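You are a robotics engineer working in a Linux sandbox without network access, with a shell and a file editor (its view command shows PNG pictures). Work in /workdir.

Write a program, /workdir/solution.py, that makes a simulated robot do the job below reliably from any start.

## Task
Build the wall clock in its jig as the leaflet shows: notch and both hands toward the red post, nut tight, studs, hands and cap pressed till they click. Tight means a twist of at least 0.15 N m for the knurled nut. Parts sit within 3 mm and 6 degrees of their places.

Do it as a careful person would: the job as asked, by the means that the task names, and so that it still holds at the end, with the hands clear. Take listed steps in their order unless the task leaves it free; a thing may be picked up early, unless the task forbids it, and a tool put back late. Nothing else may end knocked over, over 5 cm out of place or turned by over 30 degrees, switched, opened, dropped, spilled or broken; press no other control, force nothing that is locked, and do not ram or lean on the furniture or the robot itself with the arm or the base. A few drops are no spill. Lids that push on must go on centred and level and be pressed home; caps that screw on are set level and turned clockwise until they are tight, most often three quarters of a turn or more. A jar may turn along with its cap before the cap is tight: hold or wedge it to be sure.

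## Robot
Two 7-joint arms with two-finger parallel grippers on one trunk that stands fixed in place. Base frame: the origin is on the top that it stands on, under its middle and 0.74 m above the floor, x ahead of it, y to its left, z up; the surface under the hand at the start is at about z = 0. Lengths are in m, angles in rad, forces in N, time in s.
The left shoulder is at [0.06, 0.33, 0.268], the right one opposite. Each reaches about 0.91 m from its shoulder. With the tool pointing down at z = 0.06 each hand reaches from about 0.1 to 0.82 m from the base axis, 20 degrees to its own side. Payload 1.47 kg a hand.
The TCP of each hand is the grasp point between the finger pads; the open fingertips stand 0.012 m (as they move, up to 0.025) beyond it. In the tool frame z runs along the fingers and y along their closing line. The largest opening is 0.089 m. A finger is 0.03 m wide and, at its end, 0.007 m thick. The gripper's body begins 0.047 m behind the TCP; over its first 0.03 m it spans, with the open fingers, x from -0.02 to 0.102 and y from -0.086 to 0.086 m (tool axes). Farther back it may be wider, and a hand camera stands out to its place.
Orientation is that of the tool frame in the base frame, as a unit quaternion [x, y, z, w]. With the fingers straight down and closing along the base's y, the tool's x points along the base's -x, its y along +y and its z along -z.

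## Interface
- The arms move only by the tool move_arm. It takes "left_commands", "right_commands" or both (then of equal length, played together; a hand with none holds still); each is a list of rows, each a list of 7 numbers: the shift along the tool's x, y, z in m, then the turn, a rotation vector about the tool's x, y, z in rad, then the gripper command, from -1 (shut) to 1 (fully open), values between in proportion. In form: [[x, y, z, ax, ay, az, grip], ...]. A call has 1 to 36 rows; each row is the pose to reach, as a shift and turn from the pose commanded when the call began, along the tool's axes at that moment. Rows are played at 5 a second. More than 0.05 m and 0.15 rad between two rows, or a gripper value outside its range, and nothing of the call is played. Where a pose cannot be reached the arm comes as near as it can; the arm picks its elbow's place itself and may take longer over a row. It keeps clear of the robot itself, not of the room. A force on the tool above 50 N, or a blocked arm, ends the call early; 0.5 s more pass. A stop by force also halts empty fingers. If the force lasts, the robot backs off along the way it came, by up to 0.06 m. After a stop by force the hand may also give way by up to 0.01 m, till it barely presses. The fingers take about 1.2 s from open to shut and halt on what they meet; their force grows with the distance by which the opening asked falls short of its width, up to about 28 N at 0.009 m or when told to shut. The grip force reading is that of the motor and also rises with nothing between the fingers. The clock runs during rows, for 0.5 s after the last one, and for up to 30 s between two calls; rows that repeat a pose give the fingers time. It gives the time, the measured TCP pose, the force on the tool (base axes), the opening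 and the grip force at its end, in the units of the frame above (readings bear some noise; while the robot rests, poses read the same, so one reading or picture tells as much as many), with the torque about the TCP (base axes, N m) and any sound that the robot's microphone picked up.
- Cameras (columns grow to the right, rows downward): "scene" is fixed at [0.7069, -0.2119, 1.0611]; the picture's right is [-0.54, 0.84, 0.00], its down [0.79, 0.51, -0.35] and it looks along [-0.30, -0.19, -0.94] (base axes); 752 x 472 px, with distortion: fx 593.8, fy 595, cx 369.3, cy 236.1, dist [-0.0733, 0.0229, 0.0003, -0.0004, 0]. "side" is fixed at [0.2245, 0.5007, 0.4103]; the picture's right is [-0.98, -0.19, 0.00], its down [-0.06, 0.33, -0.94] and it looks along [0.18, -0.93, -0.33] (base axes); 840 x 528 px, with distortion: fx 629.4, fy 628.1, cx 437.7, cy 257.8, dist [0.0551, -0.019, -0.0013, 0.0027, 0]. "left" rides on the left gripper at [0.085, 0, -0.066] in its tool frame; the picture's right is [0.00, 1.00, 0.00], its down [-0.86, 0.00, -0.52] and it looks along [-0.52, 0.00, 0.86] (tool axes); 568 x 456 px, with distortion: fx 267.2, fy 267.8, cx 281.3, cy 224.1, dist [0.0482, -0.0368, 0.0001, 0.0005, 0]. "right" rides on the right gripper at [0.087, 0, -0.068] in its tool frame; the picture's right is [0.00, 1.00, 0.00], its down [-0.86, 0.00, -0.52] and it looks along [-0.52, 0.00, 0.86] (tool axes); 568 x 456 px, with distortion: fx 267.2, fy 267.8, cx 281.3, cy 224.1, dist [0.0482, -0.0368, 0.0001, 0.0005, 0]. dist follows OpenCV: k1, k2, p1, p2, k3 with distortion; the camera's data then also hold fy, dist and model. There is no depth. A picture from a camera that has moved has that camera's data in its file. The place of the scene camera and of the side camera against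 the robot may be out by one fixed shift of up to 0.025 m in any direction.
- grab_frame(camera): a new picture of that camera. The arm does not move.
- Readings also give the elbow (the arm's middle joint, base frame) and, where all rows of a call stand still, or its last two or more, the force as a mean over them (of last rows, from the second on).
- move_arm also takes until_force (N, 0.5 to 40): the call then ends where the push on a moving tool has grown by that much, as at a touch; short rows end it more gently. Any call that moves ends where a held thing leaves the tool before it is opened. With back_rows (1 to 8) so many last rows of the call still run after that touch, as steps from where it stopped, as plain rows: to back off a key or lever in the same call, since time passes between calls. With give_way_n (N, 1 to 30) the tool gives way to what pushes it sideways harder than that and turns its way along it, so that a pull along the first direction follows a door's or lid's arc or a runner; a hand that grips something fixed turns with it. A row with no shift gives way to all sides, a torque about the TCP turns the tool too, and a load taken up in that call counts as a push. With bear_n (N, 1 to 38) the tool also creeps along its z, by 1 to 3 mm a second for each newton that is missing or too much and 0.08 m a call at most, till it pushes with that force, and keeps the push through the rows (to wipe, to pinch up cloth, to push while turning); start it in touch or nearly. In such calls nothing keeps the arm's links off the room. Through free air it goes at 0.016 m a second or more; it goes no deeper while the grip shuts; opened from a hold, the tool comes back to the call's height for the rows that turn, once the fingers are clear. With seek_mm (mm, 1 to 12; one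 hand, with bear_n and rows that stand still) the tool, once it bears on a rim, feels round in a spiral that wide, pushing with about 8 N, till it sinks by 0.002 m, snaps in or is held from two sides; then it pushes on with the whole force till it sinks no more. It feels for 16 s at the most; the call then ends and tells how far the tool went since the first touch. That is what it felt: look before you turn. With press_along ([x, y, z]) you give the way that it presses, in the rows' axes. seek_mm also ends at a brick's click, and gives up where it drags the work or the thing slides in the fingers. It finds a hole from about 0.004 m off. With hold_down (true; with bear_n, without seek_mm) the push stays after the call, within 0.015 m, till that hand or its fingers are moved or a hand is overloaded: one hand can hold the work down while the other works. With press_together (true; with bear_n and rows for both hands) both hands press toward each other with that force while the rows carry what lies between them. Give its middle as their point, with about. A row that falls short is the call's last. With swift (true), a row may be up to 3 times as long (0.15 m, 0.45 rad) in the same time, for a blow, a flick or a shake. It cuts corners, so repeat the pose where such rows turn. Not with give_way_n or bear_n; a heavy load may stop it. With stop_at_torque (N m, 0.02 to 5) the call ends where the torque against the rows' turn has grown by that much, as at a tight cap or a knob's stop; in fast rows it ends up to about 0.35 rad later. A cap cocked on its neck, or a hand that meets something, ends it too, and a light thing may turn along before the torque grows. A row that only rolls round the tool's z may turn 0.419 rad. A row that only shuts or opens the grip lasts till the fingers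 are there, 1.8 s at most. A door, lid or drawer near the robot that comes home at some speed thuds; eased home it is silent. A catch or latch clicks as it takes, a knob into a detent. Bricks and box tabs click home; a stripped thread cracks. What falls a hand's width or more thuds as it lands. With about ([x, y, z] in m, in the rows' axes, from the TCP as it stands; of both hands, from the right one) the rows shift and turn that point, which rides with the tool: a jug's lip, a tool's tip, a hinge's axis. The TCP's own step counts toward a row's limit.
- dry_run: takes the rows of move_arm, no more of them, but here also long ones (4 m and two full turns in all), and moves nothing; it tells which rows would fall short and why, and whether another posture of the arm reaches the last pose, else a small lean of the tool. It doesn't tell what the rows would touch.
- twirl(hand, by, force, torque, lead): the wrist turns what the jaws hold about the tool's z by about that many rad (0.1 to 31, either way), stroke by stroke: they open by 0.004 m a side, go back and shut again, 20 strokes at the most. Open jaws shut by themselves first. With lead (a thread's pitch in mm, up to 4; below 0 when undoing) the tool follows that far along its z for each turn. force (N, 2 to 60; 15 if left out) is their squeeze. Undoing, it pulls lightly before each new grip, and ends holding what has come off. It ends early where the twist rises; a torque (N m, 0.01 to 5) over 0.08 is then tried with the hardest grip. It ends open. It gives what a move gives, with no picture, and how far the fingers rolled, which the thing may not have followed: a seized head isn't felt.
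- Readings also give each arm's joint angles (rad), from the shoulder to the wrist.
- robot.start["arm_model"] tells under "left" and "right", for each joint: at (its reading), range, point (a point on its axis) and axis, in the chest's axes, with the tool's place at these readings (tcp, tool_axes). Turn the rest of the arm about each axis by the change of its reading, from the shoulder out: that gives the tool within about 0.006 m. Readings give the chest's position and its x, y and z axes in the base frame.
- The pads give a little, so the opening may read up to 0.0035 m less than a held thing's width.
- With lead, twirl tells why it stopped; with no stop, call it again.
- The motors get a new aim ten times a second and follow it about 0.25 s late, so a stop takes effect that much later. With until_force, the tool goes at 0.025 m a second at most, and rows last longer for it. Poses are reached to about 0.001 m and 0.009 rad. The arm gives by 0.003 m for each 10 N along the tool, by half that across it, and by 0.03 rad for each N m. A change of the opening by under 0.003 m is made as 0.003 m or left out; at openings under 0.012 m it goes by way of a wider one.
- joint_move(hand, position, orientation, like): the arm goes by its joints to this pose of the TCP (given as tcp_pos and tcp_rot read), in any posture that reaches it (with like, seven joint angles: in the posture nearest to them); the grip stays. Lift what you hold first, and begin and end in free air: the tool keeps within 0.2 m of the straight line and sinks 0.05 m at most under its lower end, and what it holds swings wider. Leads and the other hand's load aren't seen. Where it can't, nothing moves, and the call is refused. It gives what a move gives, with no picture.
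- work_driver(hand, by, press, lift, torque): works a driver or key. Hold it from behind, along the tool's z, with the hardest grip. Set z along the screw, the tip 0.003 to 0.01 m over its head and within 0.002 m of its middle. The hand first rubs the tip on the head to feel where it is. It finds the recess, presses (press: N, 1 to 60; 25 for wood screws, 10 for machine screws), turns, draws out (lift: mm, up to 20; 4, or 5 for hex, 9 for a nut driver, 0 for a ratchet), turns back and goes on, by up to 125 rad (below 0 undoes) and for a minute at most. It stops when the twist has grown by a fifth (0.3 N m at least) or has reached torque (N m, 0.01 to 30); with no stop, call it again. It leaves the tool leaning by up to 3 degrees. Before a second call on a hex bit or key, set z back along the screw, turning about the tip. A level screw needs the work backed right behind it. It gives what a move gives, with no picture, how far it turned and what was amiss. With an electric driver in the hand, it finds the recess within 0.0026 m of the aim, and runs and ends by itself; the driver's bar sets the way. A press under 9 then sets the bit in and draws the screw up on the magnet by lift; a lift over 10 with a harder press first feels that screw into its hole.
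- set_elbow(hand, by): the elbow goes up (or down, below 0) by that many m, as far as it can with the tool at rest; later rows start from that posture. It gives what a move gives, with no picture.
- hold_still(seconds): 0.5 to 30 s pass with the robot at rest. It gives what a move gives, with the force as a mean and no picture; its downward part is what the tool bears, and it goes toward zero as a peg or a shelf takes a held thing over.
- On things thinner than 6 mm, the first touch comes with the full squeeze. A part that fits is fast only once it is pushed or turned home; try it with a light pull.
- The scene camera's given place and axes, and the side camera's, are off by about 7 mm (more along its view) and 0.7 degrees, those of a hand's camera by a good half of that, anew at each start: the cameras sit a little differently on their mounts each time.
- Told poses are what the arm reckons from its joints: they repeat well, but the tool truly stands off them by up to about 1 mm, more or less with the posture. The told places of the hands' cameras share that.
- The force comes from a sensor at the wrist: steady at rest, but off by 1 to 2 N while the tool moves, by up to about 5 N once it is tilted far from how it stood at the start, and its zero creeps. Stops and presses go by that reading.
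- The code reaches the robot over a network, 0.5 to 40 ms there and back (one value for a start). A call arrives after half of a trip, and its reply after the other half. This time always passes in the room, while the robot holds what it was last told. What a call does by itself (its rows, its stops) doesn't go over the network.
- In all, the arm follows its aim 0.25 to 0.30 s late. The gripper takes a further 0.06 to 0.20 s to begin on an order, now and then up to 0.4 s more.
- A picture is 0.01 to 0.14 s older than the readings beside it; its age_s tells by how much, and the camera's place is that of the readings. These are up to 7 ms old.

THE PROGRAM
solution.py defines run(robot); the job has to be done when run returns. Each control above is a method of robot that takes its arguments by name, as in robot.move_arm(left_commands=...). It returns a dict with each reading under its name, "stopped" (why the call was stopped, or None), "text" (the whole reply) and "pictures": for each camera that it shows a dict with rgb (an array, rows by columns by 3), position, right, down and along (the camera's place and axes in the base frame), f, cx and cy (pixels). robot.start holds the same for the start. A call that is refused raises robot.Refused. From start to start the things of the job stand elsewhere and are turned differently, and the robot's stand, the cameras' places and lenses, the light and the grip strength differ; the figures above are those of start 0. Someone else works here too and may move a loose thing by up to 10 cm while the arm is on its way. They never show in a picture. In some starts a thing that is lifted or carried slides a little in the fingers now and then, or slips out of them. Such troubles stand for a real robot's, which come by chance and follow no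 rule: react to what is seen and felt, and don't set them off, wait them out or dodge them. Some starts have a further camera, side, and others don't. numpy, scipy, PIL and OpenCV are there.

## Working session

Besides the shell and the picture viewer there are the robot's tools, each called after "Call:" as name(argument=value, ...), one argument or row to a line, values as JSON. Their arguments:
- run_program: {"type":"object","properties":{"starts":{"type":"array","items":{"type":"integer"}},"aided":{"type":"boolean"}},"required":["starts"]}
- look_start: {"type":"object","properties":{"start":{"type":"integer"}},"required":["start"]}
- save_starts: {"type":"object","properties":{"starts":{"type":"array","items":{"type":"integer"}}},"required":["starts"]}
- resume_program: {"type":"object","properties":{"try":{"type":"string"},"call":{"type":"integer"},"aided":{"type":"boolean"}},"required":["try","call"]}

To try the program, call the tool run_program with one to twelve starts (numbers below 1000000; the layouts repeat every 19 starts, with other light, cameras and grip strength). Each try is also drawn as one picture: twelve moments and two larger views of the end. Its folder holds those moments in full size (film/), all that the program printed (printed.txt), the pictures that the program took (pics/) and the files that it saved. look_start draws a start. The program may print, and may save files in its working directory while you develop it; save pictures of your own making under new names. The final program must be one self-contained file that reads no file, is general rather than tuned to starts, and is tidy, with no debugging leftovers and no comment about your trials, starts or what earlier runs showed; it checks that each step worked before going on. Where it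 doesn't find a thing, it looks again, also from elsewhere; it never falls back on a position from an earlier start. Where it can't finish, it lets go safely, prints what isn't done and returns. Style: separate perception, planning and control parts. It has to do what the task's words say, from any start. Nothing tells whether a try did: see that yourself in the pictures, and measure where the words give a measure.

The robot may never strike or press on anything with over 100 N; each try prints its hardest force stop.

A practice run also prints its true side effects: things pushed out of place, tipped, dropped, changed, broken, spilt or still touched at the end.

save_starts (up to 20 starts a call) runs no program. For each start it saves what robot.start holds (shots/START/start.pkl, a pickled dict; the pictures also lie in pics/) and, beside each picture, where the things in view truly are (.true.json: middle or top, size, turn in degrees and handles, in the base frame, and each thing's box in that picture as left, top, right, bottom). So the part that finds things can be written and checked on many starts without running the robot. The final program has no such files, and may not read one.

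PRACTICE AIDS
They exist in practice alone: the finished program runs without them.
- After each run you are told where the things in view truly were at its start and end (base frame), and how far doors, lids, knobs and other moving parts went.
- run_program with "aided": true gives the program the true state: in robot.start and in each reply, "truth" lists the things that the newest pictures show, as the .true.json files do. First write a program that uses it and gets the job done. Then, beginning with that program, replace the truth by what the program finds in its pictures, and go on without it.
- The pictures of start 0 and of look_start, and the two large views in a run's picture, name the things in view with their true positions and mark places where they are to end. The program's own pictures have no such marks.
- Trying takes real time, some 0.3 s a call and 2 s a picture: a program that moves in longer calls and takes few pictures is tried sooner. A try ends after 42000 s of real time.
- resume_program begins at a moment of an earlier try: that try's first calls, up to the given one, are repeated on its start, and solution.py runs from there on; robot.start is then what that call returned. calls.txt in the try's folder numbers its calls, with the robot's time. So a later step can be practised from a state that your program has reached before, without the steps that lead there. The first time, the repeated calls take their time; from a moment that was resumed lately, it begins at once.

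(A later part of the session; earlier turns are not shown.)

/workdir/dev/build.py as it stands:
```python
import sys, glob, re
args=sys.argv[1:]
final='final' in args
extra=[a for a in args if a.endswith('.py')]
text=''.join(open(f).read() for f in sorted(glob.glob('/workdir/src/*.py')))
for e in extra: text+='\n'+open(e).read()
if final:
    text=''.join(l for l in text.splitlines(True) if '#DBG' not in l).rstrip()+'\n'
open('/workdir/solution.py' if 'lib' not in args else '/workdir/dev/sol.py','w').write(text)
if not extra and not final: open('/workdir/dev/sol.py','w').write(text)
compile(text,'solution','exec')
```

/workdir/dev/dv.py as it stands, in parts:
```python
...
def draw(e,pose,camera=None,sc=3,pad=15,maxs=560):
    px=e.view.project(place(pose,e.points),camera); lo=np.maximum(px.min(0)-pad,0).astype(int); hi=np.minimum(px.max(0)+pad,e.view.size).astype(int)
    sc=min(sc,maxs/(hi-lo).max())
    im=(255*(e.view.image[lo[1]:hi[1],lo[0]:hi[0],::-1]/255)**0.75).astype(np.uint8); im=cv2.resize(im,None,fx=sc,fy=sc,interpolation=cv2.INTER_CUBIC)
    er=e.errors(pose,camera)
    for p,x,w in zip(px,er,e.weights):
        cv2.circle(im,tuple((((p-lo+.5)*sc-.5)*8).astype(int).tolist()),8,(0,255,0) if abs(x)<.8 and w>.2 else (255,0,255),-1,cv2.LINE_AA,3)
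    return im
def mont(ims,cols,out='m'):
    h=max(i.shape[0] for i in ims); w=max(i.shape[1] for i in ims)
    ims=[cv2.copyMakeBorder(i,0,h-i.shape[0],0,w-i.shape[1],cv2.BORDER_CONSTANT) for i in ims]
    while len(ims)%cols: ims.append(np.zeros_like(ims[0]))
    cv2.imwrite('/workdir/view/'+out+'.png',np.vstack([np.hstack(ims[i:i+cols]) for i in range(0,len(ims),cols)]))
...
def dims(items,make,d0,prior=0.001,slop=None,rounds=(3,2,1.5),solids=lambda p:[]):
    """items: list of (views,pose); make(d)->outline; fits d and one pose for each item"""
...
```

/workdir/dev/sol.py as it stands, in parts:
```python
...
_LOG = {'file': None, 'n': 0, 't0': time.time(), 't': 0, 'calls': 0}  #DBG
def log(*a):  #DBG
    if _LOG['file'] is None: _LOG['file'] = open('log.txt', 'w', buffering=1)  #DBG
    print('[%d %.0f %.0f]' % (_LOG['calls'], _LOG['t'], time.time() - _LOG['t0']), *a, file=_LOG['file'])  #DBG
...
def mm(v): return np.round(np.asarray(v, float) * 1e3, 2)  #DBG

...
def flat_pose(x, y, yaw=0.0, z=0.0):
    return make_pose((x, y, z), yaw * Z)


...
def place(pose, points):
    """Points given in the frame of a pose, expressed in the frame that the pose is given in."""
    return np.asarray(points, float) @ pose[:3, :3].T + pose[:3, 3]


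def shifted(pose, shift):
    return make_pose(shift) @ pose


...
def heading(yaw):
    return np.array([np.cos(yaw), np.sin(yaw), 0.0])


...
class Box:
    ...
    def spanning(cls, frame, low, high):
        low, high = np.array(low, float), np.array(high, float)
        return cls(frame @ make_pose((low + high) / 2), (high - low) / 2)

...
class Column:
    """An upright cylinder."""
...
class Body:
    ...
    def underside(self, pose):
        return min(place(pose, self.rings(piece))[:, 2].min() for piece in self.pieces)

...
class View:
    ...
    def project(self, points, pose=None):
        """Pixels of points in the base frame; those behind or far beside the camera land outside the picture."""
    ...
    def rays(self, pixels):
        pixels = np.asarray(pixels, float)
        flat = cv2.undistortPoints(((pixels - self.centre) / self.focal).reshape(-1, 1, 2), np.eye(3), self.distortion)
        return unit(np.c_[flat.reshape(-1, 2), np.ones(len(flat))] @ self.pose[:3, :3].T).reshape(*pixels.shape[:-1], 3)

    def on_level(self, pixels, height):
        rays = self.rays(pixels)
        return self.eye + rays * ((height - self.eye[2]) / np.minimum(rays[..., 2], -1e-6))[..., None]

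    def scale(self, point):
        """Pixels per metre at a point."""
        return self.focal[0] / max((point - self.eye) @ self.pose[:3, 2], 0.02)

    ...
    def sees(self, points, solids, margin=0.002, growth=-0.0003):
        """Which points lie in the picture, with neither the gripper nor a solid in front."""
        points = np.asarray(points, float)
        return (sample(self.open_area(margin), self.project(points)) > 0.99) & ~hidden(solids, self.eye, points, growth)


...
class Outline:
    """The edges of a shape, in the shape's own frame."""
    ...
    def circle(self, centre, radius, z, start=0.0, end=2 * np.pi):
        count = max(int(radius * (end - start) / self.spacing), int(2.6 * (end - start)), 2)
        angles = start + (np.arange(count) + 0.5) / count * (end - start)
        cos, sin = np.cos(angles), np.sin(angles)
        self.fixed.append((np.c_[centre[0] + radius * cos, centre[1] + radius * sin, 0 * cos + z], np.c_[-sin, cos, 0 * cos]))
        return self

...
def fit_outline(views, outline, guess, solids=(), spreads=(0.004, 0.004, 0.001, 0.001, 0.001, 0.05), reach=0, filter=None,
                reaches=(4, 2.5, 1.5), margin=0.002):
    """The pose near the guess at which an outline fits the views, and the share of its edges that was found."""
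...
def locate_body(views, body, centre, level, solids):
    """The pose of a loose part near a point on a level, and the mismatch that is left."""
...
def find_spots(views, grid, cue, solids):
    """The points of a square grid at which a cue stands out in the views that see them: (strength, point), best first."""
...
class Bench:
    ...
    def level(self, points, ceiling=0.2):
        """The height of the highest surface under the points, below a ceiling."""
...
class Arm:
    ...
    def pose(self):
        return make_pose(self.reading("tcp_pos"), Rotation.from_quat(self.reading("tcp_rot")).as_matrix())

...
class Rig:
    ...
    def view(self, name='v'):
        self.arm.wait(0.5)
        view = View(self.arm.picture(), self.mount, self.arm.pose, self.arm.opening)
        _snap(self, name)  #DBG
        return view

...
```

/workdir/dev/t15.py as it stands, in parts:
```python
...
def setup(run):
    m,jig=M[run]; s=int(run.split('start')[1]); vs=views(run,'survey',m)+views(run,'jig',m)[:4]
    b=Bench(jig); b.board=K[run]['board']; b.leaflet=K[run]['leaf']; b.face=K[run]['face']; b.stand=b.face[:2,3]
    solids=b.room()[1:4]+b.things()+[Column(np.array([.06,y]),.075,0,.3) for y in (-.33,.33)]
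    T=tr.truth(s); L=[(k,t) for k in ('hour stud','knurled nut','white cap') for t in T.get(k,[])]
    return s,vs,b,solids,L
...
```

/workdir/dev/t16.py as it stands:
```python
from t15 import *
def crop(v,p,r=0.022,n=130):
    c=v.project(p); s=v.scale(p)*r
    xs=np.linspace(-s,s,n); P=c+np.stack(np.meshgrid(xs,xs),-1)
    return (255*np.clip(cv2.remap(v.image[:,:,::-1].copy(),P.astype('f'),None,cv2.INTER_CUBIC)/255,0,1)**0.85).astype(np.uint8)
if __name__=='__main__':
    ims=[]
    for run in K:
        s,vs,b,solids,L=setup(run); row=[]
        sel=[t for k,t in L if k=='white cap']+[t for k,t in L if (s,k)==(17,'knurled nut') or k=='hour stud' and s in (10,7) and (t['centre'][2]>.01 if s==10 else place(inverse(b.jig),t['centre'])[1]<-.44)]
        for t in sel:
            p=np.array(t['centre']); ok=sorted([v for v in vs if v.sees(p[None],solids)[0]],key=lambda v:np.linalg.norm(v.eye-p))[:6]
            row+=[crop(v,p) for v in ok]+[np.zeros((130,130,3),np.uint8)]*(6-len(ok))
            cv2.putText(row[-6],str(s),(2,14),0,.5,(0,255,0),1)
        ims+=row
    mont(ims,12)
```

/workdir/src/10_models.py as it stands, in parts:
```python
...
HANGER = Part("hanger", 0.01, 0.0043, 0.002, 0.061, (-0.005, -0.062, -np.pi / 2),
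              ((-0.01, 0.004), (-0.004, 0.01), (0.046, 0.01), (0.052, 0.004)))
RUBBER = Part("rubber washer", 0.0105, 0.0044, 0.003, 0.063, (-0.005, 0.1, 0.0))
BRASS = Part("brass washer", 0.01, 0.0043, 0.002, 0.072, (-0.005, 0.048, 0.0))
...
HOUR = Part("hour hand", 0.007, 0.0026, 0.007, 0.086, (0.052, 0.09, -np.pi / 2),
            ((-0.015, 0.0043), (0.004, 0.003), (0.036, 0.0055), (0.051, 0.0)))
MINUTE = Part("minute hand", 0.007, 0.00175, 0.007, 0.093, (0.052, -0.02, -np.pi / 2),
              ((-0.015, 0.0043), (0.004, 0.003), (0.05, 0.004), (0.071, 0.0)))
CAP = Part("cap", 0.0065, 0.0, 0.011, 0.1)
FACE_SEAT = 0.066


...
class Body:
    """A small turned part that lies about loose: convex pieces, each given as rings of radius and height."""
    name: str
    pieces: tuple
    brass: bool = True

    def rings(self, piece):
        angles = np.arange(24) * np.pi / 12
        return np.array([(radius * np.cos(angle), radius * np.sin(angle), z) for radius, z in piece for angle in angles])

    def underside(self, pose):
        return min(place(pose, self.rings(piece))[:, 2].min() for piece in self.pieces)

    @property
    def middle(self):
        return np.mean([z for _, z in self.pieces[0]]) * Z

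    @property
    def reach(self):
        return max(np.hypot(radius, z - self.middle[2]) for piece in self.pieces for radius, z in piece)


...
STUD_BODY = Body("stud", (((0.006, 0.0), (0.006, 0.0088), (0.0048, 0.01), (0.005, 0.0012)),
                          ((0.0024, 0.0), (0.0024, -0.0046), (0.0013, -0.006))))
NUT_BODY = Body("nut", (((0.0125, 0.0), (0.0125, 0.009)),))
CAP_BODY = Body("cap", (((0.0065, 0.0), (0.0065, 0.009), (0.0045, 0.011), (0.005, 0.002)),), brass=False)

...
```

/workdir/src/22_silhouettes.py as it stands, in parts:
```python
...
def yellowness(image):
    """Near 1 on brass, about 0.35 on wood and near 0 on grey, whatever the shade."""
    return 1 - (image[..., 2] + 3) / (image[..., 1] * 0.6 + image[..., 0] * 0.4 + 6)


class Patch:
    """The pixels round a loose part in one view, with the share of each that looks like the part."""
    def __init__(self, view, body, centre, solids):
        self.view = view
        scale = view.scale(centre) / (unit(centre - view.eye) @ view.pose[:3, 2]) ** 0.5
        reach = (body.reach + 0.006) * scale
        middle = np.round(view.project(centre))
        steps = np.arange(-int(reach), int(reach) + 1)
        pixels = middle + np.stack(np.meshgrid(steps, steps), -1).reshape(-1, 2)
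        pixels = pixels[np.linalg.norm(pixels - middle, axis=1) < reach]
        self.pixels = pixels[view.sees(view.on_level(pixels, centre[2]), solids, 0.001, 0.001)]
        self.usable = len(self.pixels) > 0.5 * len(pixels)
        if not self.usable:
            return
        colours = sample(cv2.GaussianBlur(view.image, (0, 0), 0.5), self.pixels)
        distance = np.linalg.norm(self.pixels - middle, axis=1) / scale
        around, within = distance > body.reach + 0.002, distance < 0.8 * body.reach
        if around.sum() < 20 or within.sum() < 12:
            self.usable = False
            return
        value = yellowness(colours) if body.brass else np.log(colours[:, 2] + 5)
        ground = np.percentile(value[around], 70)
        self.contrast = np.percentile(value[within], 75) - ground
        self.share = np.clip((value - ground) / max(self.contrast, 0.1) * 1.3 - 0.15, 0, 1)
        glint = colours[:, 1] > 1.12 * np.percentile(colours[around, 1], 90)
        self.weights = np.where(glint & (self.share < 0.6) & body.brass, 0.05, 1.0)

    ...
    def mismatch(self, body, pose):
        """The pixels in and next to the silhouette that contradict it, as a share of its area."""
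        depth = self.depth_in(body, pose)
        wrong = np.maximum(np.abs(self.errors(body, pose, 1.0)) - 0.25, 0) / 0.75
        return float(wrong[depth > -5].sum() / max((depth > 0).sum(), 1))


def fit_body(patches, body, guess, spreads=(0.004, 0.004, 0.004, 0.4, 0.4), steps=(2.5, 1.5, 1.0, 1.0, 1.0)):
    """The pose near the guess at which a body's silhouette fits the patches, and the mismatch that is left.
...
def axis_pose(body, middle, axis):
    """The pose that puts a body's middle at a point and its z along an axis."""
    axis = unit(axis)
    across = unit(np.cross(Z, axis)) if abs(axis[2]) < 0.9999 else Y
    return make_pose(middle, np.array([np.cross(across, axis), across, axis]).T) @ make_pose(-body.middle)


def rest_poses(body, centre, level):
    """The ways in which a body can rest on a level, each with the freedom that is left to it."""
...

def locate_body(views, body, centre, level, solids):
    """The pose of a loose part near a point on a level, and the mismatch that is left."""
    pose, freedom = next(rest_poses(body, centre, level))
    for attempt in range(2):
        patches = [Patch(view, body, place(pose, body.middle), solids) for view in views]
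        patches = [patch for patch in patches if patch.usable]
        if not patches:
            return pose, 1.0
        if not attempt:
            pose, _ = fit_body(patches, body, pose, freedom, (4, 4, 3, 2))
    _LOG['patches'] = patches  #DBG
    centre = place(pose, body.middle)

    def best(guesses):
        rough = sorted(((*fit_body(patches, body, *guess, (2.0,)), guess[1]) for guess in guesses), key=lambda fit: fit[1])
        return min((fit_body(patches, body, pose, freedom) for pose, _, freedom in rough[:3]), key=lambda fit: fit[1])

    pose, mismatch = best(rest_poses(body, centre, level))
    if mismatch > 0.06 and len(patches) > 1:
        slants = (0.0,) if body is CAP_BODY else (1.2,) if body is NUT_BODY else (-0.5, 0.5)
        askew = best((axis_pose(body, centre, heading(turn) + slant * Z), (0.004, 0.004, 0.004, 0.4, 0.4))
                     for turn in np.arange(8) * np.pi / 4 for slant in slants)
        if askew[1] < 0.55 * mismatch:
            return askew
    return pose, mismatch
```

```bash
cd /workdir && python3 - <<'EOF'
p='src/10_models.py'; s=open(p).read()
s+='''def part_solids(part, pose):
    solids = [Column(pose[:2, 3], part.radius, pose[2, 3], pose[2, 3] + part.height)]
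    if part.blade:
        xs, ys = zip(*part.blade)
        solids.append(Box.spanning(pose, (min(xs), -max(ys), 0), (max(xs), max(ys), 0.002)))
    return solids


'''
s=s.replace('''FACE_SEAT = 0.066
''','''BOARD_PARTS = (HANGER, RUBBER, BRASS, HOUR, MINUTE)
FACE_SEAT = 0.066
''')
open(p,'w').write(s)
EOF
python3 dev/build.py lib; cd dev; sed -i 's/    T=tr.truth(s); L=/    solids+=[x for p in BOARD_PARTS for x in part_solids(p,b.board@flat_pose(*p.slot,RIDGE_TOP))]\n    T=tr.truth(s); L=/' t15.py; cat > t19.py <<'EOF'
from t15 import *
for run in K:
    s,vs,b,solids,L=setup(run); t0=time.time()
    cell=.002; xs,ys=(np.arange(a,c,cell) for a,c in zip(b.AREA_LOW,b.AREA_HIGH))
    grid=place(b.jig,np.stack(np.meshgrid(xs,ys,[0.],indexing='ij'),-1)[:,:,0]); grid[...,2]=b.level(grid,0.02)+.006
    out=[]
    for st,p in find_spots(vs,grid,brass_cue,solids)[:9]:
        d=[np.linalg.norm(p[:2]-t['centre'][:2]) for k,t in L]; i=np.argmin(d); name=L[i][0][-4:] if d[i]<.012 else 'x'
        ok=sorted([v for v in vs if v.sees(p[None],solids,0.006,0.002)[0]],key=lambda v:np.linalg.norm(v.eye-p))[:3]
        r=[locate_body(ok,B,p,b.level(p,.02)+.0005,solids) for B in (STUD_BODY,NUT_BODY)]; j=np.argmin([x[1] for x in r]); B=(STUD_BODY,NUT_BODY)[j]
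        c=place(r[j][0],B.middle if j else .002*Z)
        out.append('%s:%.2f/%.2f%s'%(name,r[0][1],r[1][1],'(%.0f t%.0f/%d)'%(np.linalg.norm(c-L[i][1]['centre'])*1e3,np.degrees(np.arccos(r[j][0][2,2])),L[i][1]['tilt']) if name!='x' else ''))
    print(s,' '.join(out),'%.1fs'%(time.time()-t0))
EOF
timeout 550 python3 t19.py
```

```text
17 stud:0.09/0.61(2 t92/92) stud:0.03/1.00(2 t93/92) stud:0.15/0.63(2 t92/92) stud:0.05/0.61(0 t92/92)  nut:0.43/1.00(5 t93/43) x:0.44/0.61 x:0.69/0.82 x:0.78/0.96 x:0.34/0.56 6.0s
4 stud:0.04/1.00(1 t93/92) stud:0.07/0.60(1 t91/92)  nut:0.33/0.03(6 t1/37) stud:0.13/0.62(1 t92/92) stud:0.08/0.63(2 t92/92)  nut:0.32/0.03(1 t44/37) x:0.73/1.47 x:0.90/1.44 x:0.65/0.70 7.0s
1  nut:0.90/0.05(0 t2/0) stud:0.03/0.61(1 t91/92) stud:0.04/0.63(4 t180/92) stud:0.06/1.00(1 t180/180) stud:0.05/0.62(1 t92/92) x:0.35/0.15 x:0.63/0.28 x:0.64/0.58 x:0.68/1.00 5.3s
10  nut:0.65/0.02(2 t2/0) stud:0.03/0.62(1 t92/92) stud:0.07/0.58(2 t92/92) stud:0.08/1.00(1 t92/92) x:0.53/1.25 x:1.00/1.00 x:0.78/0.84 stud:0.06/1.00(1 t92/92) x:0.71/1.00 7.1s
13  nut:0.75/0.06(0 t1/0)  nut:0.90/0.06(1 t2/0) stud:0.04/1.00(2 t92/180) stud:0.13/0.63(1 t92/92) stud:0.07/0.63(0 t92/92) stud:0.07/0.51(1 t92/92) x:0.76/0.76 x:0.67/1.00 x:0.82/0.49 7.5s
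14  nut:1.08/0.06(1 t3/0) stud:0.13/0.38(2 t93/92) stud:0.07/0.59(1 t92/92) stud:0.08/0.61(1 t92/92) stud:0.07/0.58(2 t92/92) x:0.33/0.36 x:1.00/1.00 x:0.71/1.00 x:0.54/0.82 5.5s
18  nut:0.73/0.03(4 t0/41) stud:0.10/0.59(2 t92/92) stud:0.07/0.61(1 t92/92) stud:0.10/0.58(2 t92/92) stud:0.05/0.59(3 t91/92) x:2.22/1.00 x:0.55/1.00 x:0.78/0.50 x:0.64/0.97 6.3s
2 stud:0.13/0.27(4 t93/92) stud:0.04/0.62(1 t92/92)  nut:1.11/0.06(1 t1/0) stud:0.08/0.60(1 t92/92) stud:0.02/0.62(1 t92/92) x:0.67/0.43 x:0.53/0.28 x:0.33/1.00 x:0.43/0.82 6.7s
25  nut:1.01/0.02(1 t3/0) stud:0.03/0.58(2 t91/92) stud:0.06/0.56(1 t92/92) stud:0.08/0.59(1 t92/92) stud:0.05/0.60(1 t92/92) x:0.40/0.26 x:1.00/1.00 x:0.76/0.14 x:1.00/1.00 4.9s
7  nut:1.61/0.02(1 t0/0) stud:0.05/0.20(1 t93/92) stud:0.04/0.63(1 t92/92) stud:0.05/0.60(1 t92/92) stud:0.03/0.57(1 t92/92) x:0.95/0.43 x:0.65/0.97 x:1.67/1.00 x:0.44/1.00 5.4s
8  nut:1.12/0.03(2 t1/0) stud:0.02/0.61(2 t92/92) stud:0.08/0.53(1 t92/92) stud:0.05/0.63(0 t92/92) stud:0.06/0.63(0 t92/92) x:0.67/0.65 x:0.89/0.89 x:0.77/0.28 x:0.50/0.83 7.0s
```

```bash
cd /workdir && python3 - <<'EOF'
p='src/22_silhouettes.py'; s=open(p).read()
s=s.replace('''        self.pixels = pixels[view.sees(view.on_level(pixels, centre[2]), solids, 0.001, 0.001)]
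''','''        front = view.eye + view.rays(pixels) * (np.linalg.norm(centre - view.eye) - 0.5 * body.reach)
        self.pixels = pixels[view.sees(front, solids, 0.001, 0.001)]
''')
s=s.replace('''        value = yellowness(colours) if body.brass else np.log(colours[:, 2] + 5)
''','''        value = yellowness(colours)
''').replace(" & body.brass, 0.05",", 0.05")
s=s.replace("slants = (0.0,) if body is CAP_BODY else (1.2,) if body is NUT_BODY else (-0.5, 0.5)","slants = (1.2,) if body is NUT_BODY else (-0.5, 0.5)")
s=s.replace('''def locate_body(views, body, centre, level, solids):
    """The pose of a loose part near a point on a level, and the mismatch that is left."""
    pose, freedom''','''def locate_cap(views, centre, level, solids):
    """The cap's side lies in shade, so it is found by its bright top."""
    outline = Outline(0.0012).circle((0, 0), CAP.radius - 0.0003, CAP.height)
    guess = flat_pose(*centre[:2], 0, level)
    spreads = (0.004, 0.004, 0.0007, 1e-6, 1e-6, 1e-6)
    pose, support = fit_outline(views, outline, guess, solids, spreads, 9, lambda view: -2 * view.image[..., 2], (3, 2, 1.5))
    return pose, 0.4 * (1 - support)


def locate_body(views, body, centre, level, solids):
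    """The pose of a loose part near a point on a level, and the mismatch that is left."""
    if body is CAP_BODY:
        return locate_cap(views, centre, level, solids)
    pose, freedom''')
open(p,'w').write(s)
p='src/10_models.py'; s=open(p).read()
s=s.replace("    brass: bool = True\n","").replace(", brass=False)",")")
open(p,'w').write(s)
EOF
python3 dev/build.py lib; cd dev; cat > t20.py <<'EOF'
from t15 import *
ims=[]; items=[]
for run in K:
    s,vs,b,solids,L=setup(run); t0=time.time()
    cell=.002; xs,ys=(np.arange(a,c,cell) for a,c in zip(b.AREA_LOW,b.AREA_HIGH))
    grid=place(b.jig,np.stack(np.meshgrid(xs,ys,[0.],indexing='ij'),-1)[:,:,0]); grid[...,2]=b.level(grid,0.02)+.011
    out=[]
    for st,p in find_spots(vs,grid,cap_cue,solids)[:4]:
        d=[np.linalg.norm(p[:2]-t['centre'][:2]) for k,t in L]; i=np.argmin(d); name=L[i][0][-4:] if d[i]<.012 else 'x'
        ok=sorted([v for v in vs if v.sees(p[None],solids,0.006,0.002)[0]],key=lambda v:np.linalg.norm(v.eye-p))[:3]
        P,mis=locate_body(ok,CAP_BODY,p,b.level(p,.02)+.0005,solids)
        out.append('%s:%.2f %.2f%s'%(name,st,mis,mm(place(P,.0055*Z)-L[i][1]['centre']) if name!='x' else ''))
        if name!='x': ims+=[draw(e,P,sc=6,pad=6,maxs=150) for e in sol._LOG['edges'][0]]; items.append((ok,P))
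    print(s,' '.join(out),'%.1fs'%(time.time()-t0))
mont(ims,11)
dims(items,lambda d:Outline(0.0012).circle((0,0),d['r'],.011),{'r':.0062},slop=[.002,.002,.001,1e-6,1e-6,1e-6],rounds=(1.5,1.5))
EOF
timeout 550 python3 t20.py;  timeout 550 python3 t19.py | grep -E "^(17|4|18|1|13) "
```

```text
17  cap:0.29 0.20[-9.22 -3.21  0.15] x:0.14 0.30 x:0.08 0.23 x:0.06 0.31 1.0s
4  cap:0.29 0.27[ 6.6   8.96 -0.28] x:0.24 0.33 x:0.13 0.33 x:0.12 0.23 0.9s
1  cap:0.29 0.38[-7.61  1.6  -0.07] x:0.26 0.20 x:0.20 0.31 x:0.07 0.38 0.8s
10  cap:0.29 0.27[-6.41 -4.16 -0.57] x:0.23 0.40 x:0.11 0.24 x:0.08 0.25 0.8s
13  cap:0.28 0.22[11.14 -2.1   0.12] x:0.13 0.27 x:0.10 0.17 x:0.07 0.28 0.8s
14  cap:0.28 0.33[ 8.69  7.42 -0.21] x:0.06 0.37 0.7s
18  cap:0.29 0.27[-4.27  0.07 -0.4 ] x:0.15 0.33 0.8s
2  cap:0.29 0.35[ 1.05 -4.03 -0.43] x:0.10 0.33 0.7s
25  cap:0.27 0.29[ 3.43 -6.99 -0.86] x:0.16 0.30 x:0.11 0.32 x:0.10 0.33 0.7s
7  cap:0.29 0.30[ 7.89 -2.24 -0.41] x:0.12 0.21 x:0.06 0.28 0.9s
8  cap:0.27 0.25[-1.46  5.56 -0.17] x:0.11 0.29 x:0.11 0.35 0.9s
{'r': np.float64(6.05)} support [0.56 0.53 0.34 0.84 0.25 0.25 0.25 0.06 0.09 0.12 0.22 0.75 0.25 0.59 0.59 0.44 0.22 0.53 0.38 0.56 0.34 0.22 0.56 0.31 0.72 0.06 0.28 0.41 0.5  0.16 0.47]
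17 stud:0.09/0.61(2 t92/92) stud:0.03/0.58(2 t93/92) stud:0.15/0.63(2 t92/92) stud:0.05/0.61(0 t92/92)  nut:0.43/1.00(5 t93/43) x:0.44/0.61 x:0.69/0.82 x:0.78/0.96 x:0.34/0.56 6.3s
4 stud:0.04/0.46(1 t93/92) stud:0.07/0.60(1 t91/92)  nut:0.31/0.03(6 t1/37) stud:0.13/0.62(1 t92/92) stud:0.08/0.63(2 t92/92)  nut:0.32/0.03(2 t44/37) x:0.73/1.47 x:0.90/1.44 x:0.65/0.70 7.1s
1  nut:0.90/0.05(0 t2/0) stud:0.03/0.61(1 t91/92) stud:0.04/0.63(4 t180/92) stud:0.06/0.60(1 t180/180) stud:0.05/0.62(1 t92/92) x:0.35/0.15 x:0.63/0.28 x:0.64/0.58 x:0.88/0.85 5.4s
13  nut:0.75/0.06(0 t1/0)  nut:0.93/0.05(1 t1/0) stud:0.12/0.55(3 t92/180) stud:0.13/0.63(1 t92/92) stud:0.07/0.63(0 t92/92) stud:0.07/0.51(1 t92/92) x:0.76/0.76 x:0.67/1.00 x:0.82/0.49 7.7s
18  nut:0.74/0.06(1 t2/41) stud:0.10/0.59(2 t92/92) stud:0.07/0.61(1 t92/92) stud:0.10/0.58(2 t92/92) stud:0.05/0.59(3 t91/92) x:2.22/1.00 x:0.55/1.00 x:0.78/0.50 x:0.64/0.97 6.4s
```

View /workdir/view/m.png

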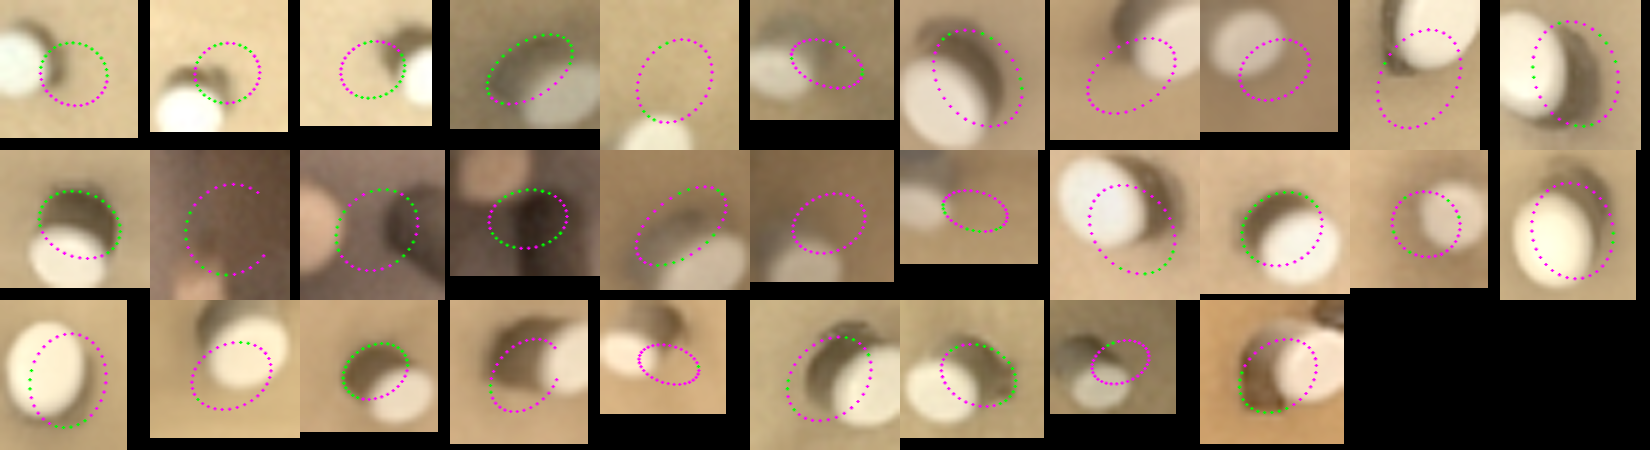

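```bash
cd /workdir && sed -i 's/lambda view: -2 \* view.image/lambda view: 2 * view.image/' src/22_silhouettes.py && python3 dev/build.py lib; cd dev; timeout 550 python3 t20.py; cat > t21.py <<'EOF'
from t15 import *
from t16 import crop
ims=[]
for run in ('021_start17','022_start18','021_start4'):
    s,vs,b,solids,L=setup(run); t=[t for k,t in L if k=='knurled nut'][0]; p=np.array(t['centre'])
    ok=sorted([v for v in vs if v.sees(p[None],solids,0.006,0.002)[0]],key=lambda v:np.linalg.norm(v.eye-p))[:4]
    for q in (p,p*(1,1,0)+(0.003,0.002,.006)):
        P,mis=locate_body(ok,NUT_BODY,q,b.level(q,.02)+.0005,solids); print(s,len(ok),[Patch(v,NUT_BODY,q,solids).usable for v in ok],mis,mm(place(P,NUT_BODY.middle)-p),np.degrees(np.arccos(P[2,2])))
    for v in ok:
        pa=Patch(v,NUT_BODY,p,solids); im=crop(v,p,n=200); ims.append(im); im=np.zeros_like(im)
        if pa.usable:
            c=v.project(p); k=100/(v.scale(p)*.022)
            for px,sh in zip(pa.pixels,pa.share): cv2.circle(im,tuple(((px-c)*k+100).astype(int).tolist()),int(k/2)+1,(80,int(255*sh),int(255*sh)),-1)
        ims.append(im)
    while len(ims)%8: ims.append(np.zeros_like(im))
mont(ims,8)
EOF
python3 t21.py
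```

```text
17  cap:0.29 0.02[ 1.42  1.   -0.02] x:0.14 0.22 x:0.08 0.28 x:0.06 0.27 0.9s
4  cap:0.29 0.03[ 0.45 -0.49 -1.21] x:0.24 0.26 x:0.13 0.26 x:0.12 0.29 0.9s
1  cap:0.29 0.01[-0.3   0.1  -0.86] x:0.26 0.24 x:0.20 0.28 x:0.07 0.39 0.8s
10  cap:0.29 0.08[ 0.35 -0.6  -1.1 ] x:0.23 0.40 x:0.11 0.28 x:0.08 0.33 0.8s
13  cap:0.28 0.07[ 0.14 -0.4  -1.16] x:0.13 0.25 x:0.10 0.26 x:0.07 0.32 0.8s
14  cap:0.28 0.03[ 0.09 -0.19 -0.47] x:0.06 0.32 0.6s
18  cap:0.29 0.01[ 0.83 -0.9  -0.65] x:0.15 0.29 0.8s
2  cap:0.29 0.01[ 0.16 -0.23 -1.66] x:0.10 0.29 0.7s
25  cap:0.27 0.04[ 0.56  1.05 -0.53] x:0.16 0.31 x:0.11 0.31 x:0.10 0.33 0.7s
7  cap:0.29 0.00[ 0.58  0.01 -0.59] x:0.12 0.28 x:0.06 0.27 0.8s
8  cap:0.27 0.00[ 0.26 -0.29 -0.14] x:0.11 0.28 x:0.11 0.29 0.8s
{'r': np.float64(6.02)} support [1.   1.   0.9  0.94 1.   1.   1.   0.94 1.   0.95 1.   0.9  0.42 1.   0.77 1.   0.74 1.   1.   1.   1.   1.   1.   1.   1.   0.86 1.   1.   1.   1.   1.  ]
17 2 [True, True] 1.0 [ 3.19  2.99 -6.39] 0.5657618169297002
17 2 [False, False] 1.0 [ 3.  2. -7.] 0.0
18 4 [True, True, True, True] 0.024705529051973773 [-0.28  0.05 -1.43] 35.880266105454474
18 4 [True, True, True, False] 0.032624298628596136 [-1.09  0.14 -1.78] 1.3586520250150498
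4 3 [True, True, True] 0.040793568940228675 [ 0.89 -0.81 -0.17] 43.758854725582
4 3 [True, False, True] 0.040786612258780275 [ 0.89 -0.81 -0.17] 43.74009453729645
```

View /workdir/view/m.png

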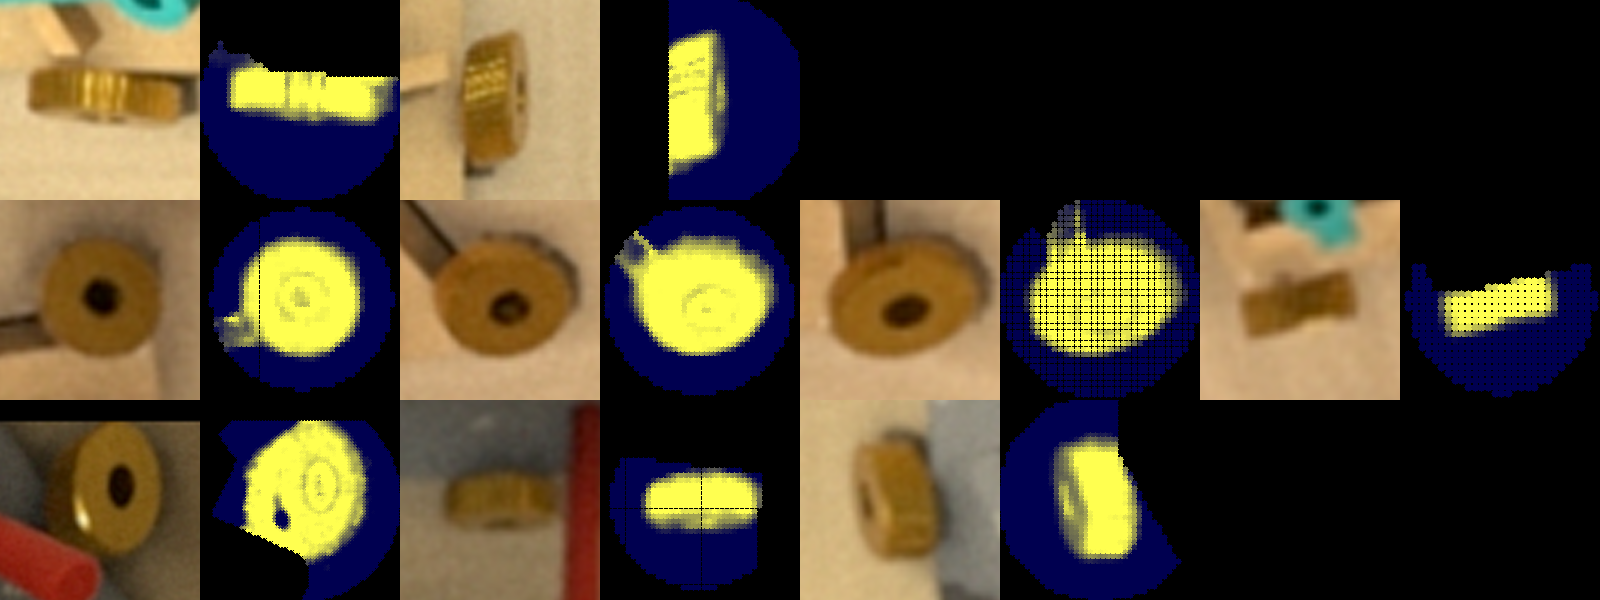

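```bash
cd /workdir && python3 - <<'EOF'
p='src/22_silhouettes.py'; s=open(p).read()
s=s.replace("- 0.5 * body.reach)","- body.reach)").replace("CAP.radius - 0.0003, CAP.height)","CAP.radius - 0.00045, CAP.height - 0.0005)")
old=s[s.index('    pose, freedom = next(rest_poses'):]
new='''    pose, _ = next(rest_poses(body, centre, level))
    for attempt in range(3):
        patches = [Patch(view, body, place(pose, body.middle), solids) for view in views]
        patches = [patch for patch in patches if patch.usable]
        if not patches:
            return pose, 1.0
        if attempt < 2:
            pose, _ = fit_body(patches, body, pose, (0.004, 0.004, 0.003 if len(patches) > 1 else 1e-4, 0.01, 0.01), (4, 3, 2))
    _LOG['patches'] = patches  #DBG
    centre = place(pose, body.middle)

    def best(guesses):
        rough = sorted(((*fit_body(patches, body, *guess, (2.0,)), guess[1]) for guess in guesses), key=lambda fit: fit[1])
        return min((fit_body(patches, body, pose, freedom) for pose, _, freedom in rough[:3]), key=lambda fit: fit[1])

    pose, mismatch = best(rest_poses(body, centre, level))
    if (mismatch > 0.06 or body is NUT_BODY) and len(patches) > 1:
        slants = (1.2,) if body is NUT_BODY else (-0.5, 0.5)
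        askew = best((axis_pose(body, centre, heading(turn) + slant * Z), (0.004, 0.004, 0.004, 0.4, 0.4))
                     for turn in np.arange(8) * np.pi / 4 for slant in slants)
        if askew[1] < 0.6 * mismatch - 0.005:
            return askew
    return pose, mismatch


'''
s=s.replace(old,new)
open(p,'w').write(s)
EOF
python3 dev/build.py lib; cd dev; python3 t21.py; timeout 550 python3 t19.py | cut -c1-220
```

```text
17 2 [True, True] 0.197549353608303 [ 3.42  3.33 -6.44] 0.4082388416640005
17 2 [True, True] 0.181771127185136 [ 3.42  3.46 -6.34] 0.39238221174450166
18 4 [True, True, True, True] 0.052108129426179386 [ 0.53 -0.04 -0.61] 38.408273185219585
18 4 [True, True, True, True] 0.052823970992013504 [ 0.55 -0.06 -0.58] 38.082570649945396
4 3 [True, True, True] 0.0389210294025249 [ 0.76 -0.81 -0.38] 42.38447534699191
4 3 [True, True, True] 0.038976899086389655 [ 0.76 -0.81 -0.38] 42.38895464837412
17 stud:0.09/0.61(2 t92/92) stud:0.03/0.59(2 t93/92) stud:0.15/0.63(2 t92/92) stud:0.05/0.62(0 t92/92)  nut:0.46/0.17(8 t0/43) x:0.45/1.00 x:0.79/0.00 x:0.81/1.51 x:0.41/1.00 6.6s
4 stud:0.04/0.54(1 t93/92) stud:0.07/0.41(1 t91/92)  nut:0.36/0.03(5 t1/37) stud:0.13/0.60(1 t92/92) stud:0.08/0.63(2 t92/92)  nut:0.32/0.36(7 t93/37) x:1.00/1.00 x:1.02/1.00 x:0.77/1.00 7.5s
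1  nut:0.68/0.05(0 t2/0) stud:0.03/0.63(1 t91/92) stud:0.04/0.62(4 t180/92) stud:0.07/0.56(1 t180/180) stud:0.05/0.62(1 t92/92) x:0.32/0.14 x:0.67/0.28 x:0.07/1.00 x:0.43/1.00 6.3s
10  nut:0.65/0.02(2 t2/0) stud:0.03/0.62(1 t92/92) stud:0.07/0.59(2 t92/92) stud:0.08/1.00(1 t92/92) x:1.00/1.00 x:1.00/1.00 x:0.77/0.53 stud:0.06/0.66(1 t93/92) x:0.71/1.00 7.2s
13  nut:0.76/0.06(0 t1/0)  nut:0.89/0.06(1 t2/0) stud:0.13/0.52(1 t179/180) stud:0.13/0.64(1 t92/92) stud:0.07/0.62(0 t92/92) stud:0.07/0.50(1 t92/92) x:0.86/0.55 x:1.00/1.00 x:0.75/0.72 8.4s
14  nut:1.08/0.06(1 t3/0) stud:0.12/0.39(2 t93/92) stud:0.07/0.58(1 t92/92) stud:0.07/0.63(2 t92/92) stud:0.07/0.58(2 t92/92) x:0.32/0.64 x:0.42/0.52 x:0.45/1.00 x:0.54/0.83 6.3s
18  nut:0.76/0.06(1 t2/41) stud:0.10/0.65(2 t92/92) stud:0.07/0.61(1 t92/92) stud:0.10/0.59(2 t92/92) stud:0.05/0.58(3 t91/92) x:1.00/1.00 x:0.65/1.00 x:1.00/1.00 x:0.85/1.00 6.3s
2 stud:0.13/0.27(4 t93/92) stud:0.04/0.62(1 t92/92)  nut:1.14/0.06(1 t1/0) stud:0.08/0.60(1 t92/92) stud:0.02/0.64(1 t92/92) x:0.60/0.84 x:1.00/1.00 x:0.32/1.00 x:0.42/0.80 7.1s
25  nut:0.95/0.02(1 t3/0) stud:0.03/0.60(2 t92/92) stud:0.06/0.56(1 t92/92) stud:0.08/0.59(1 t92/92) stud:0.05/0.00(39 t0/92) x:0.36/1.00 x:0.62/0.61 x:0.73/1.00 x:1.00/1.00 6.3s
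7  nut:1.50/0.02(1 t0/0) stud:0.05/0.20(1 t92/92) stud:0.04/0.63(1 t92/92) stud:0.05/0.53(1 t92/92) stud:0.03/0.57(1 t92/92) x:0.00/0.43 x:0.64/1.00 x:1.00/1.00 x:0.40/1.00 5.9s
8  nut:1.04/0.03(2 t1/0) stud:0.02/0.64(2 t92/92) stud:0.08/0.58(1 t92/92) stud:0.05/0.61(0 t92/92) stud:0.06/0.62(0 t92/92) x:1.00/1.00 x:0.89/0.53 x:0.77/1.00 x:0.51/0.92 7.8s
```

```bash
cd /workdir && python3 - <<'EOF'
p='src/22_silhouettes.py'; s=open(p).read()
s=s.replace('''        return float(wrong[depth > -5].sum() / max((depth > 0).sum(), 1))
''','''        area = (depth > 0).sum()
        return float(wrong[depth > -5].sum() / area) if area > 0.25 * (body.reach * self.scale) ** 2 else 1.0
''').replace('''        self.view = view
        scale = view.scale''','''        self.view = view
        self.scale = scale = view.scale''')
s=s.replace('''        askew = best((axis_pose(body, centre, heading(turn) + slant * Z), (0.004, 0.004, 0.004, 0.4, 0.4))
                     for turn in np.arange(8) * np.pi / 4 for slant in slants)
''','''        leaning = [axis_pose(body, centre, heading(turn) + slant * Z) for turn in np.arange(8) * np.pi / 4 for slant in slants]
        askew = best((shifted(pose, (level - body.underside(pose)) * Z), (0.004, 0.004, 0.004, 0.4, 0.4)) for pose in leaning)
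        _LOG['askew'] = askew  #DBG
''')
s=s.replace("(*fit_body(patches, body, *guess, (2.0,)), guess[1])","(*fit_body(patches, body, *guess, (3.0, 2.0)), guess[1])")
open(p,'w').write(s)
EOF
python3 dev/build.py lib; cd dev; sed -i 's/np.degrees(np.arccos(P\[2,2\])))$/np.degrees(np.arccos(P[2,2])),sol._LOG["askew"][1],mm(place(sol._LOG["askew"][0],NUT_BODY.middle)-p))/' t21.py; python3 t21.py; timeout 550 python3 t19.py | cut -c1-220
```

```text
17 stud:0.09/0.61(2 t92/92) stud:0.03/0.59(2 t92/92) stud:0.15/0.63(2 t92/92) stud:0.05/0.62(0 t92/92)  nut:0.46/0.17(8 t0/43) x:0.46/1.00 x:0.78/1.00 x:0.80/1.00 x:0.43/1.00 8.6s
4 stud:0.04/0.54(1 t93/92) stud:0.07/1.09(1 t91/92)  nut:0.37/0.03(6 t1/37) stud:0.13/0.61(1 t92/92) stud:0.08/0.63(2 t92/92)  nut:0.32/0.36(7 t93/37) x:1.00/1.00 x:1.00/1.00 x:0.84/1.00 10.0s
1  nut:0.68/0.05(0 t2/0) stud:0.03/0.63(1 t91/92) stud:0.04/0.61(4 t180/92) stud:0.07/0.58(1 t180/180) stud:0.05/0.62(1 t92/92) x:0.32/0.14 x:0.63/0.28 x:1.00/1.00 x:1.00/1.00 8.0s
10  nut:0.65/0.02(2 t2/0) stud:0.03/0.62(1 t92/92) stud:0.07/0.59(2 t92/92) stud:0.08/1.00(1 t92/92) x:1.00/1.00 x:1.00/1.00 x:0.77/0.78 stud:0.06/0.66(1 t93/92) x:0.71/1.00 9.2s
13  nut:0.75/0.06(0 t1/0)  nut:0.90/0.06(1 t2/0) stud:0.13/0.51(3 t92/180) stud:0.13/0.63(1 t92/92) stud:0.07/0.62(0 t92/92) stud:0.07/0.50(1 t92/92) x:0.68/0.39 x:1.00/1.00 x:0.80/1.00 10.0s
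14  nut:1.08/0.06(1 t3/0) stud:0.12/0.39(2 t93/92) stud:0.07/0.59(1 t92/92) stud:0.07/0.63(1 t92/92) stud:0.07/0.58(2 t92/92) x:0.32/1.00 x:0.42/0.52 x:1.00/1.00 x:0.54/0.83 7.7s
18  nut:0.76/0.06(1 t3/41) stud:0.10/0.64(2 t92/92) stud:0.07/0.61(1 t92/92) stud:0.10/0.59(2 t92/92) stud:0.05/0.57(3 t91/92) x:1.00/1.00 x:1.00/1.00 x:1.00/1.00 x:1.00/1.00 7.4s
2 stud:0.13/0.29(4 t93/92) stud:0.04/0.62(1 t92/92)  nut:1.14/0.06(1 t1/0) stud:0.08/0.60(1 t92/92) stud:0.02/0.64(1 t92/92) x:0.69/1.00 x:1.00/1.00 x:0.32/1.00 x:0.42/0.87 8.7s
25  nut:0.98/0.02(1 t3/0) stud:0.03/0.59(2 t91/92) stud:0.06/0.55(1 t92/92) stud:0.08/0.59(1 t92/92) stud:0.05/1.00(1 t92/92) x:0.36/1.00 x:0.61/0.61 x:0.73/1.00 x:1.00/1.00 7.5s
7  nut:1.62/0.02(1 t0/0) stud:0.05/0.20(1 t93/92) stud:0.04/0.63(1 t92/92) stud:0.05/0.52(1 t92/92) stud:0.03/0.57(1 t92/92) x:1.00/0.42 x:0.64/1.00 x:1.00/1.00 x:0.40/1.00 6.8s
8  nut:1.07/0.03(2 t1/0) stud:0.02/0.64(2 t91/92) stud:0.08/0.57(1 t92/92) stud:0.05/0.62(0 t92/92) stud:0.06/0.62(0 t92/92) x:1.00/1.00 x:0.89/1.00 x:0.76/1.00 x:0.50/1.01 9.1sTraceback (most recent call last):
  File "/workdir/dev/t21.py", line 8, in <module>
    P,mis=locate_body(ok,NUT_BODY,q,b.level(q,.02)+.0005,solids); print(s,len(ok),[Patch(v,NUT_BODY,q,solids).usable for v in ok],mis,mm(place(P,NUT_BODY.middle)-p),np.degrees(np.arccos(P[2,2])),sol._LOG["askew"][1],mm(place(sol._LOG["askew"][0],NUT_BODY.middle)-p))
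                                                                                                                                                                                                   ~~~~~~~~^^^^^^^^^
KeyError: 'askew'
```

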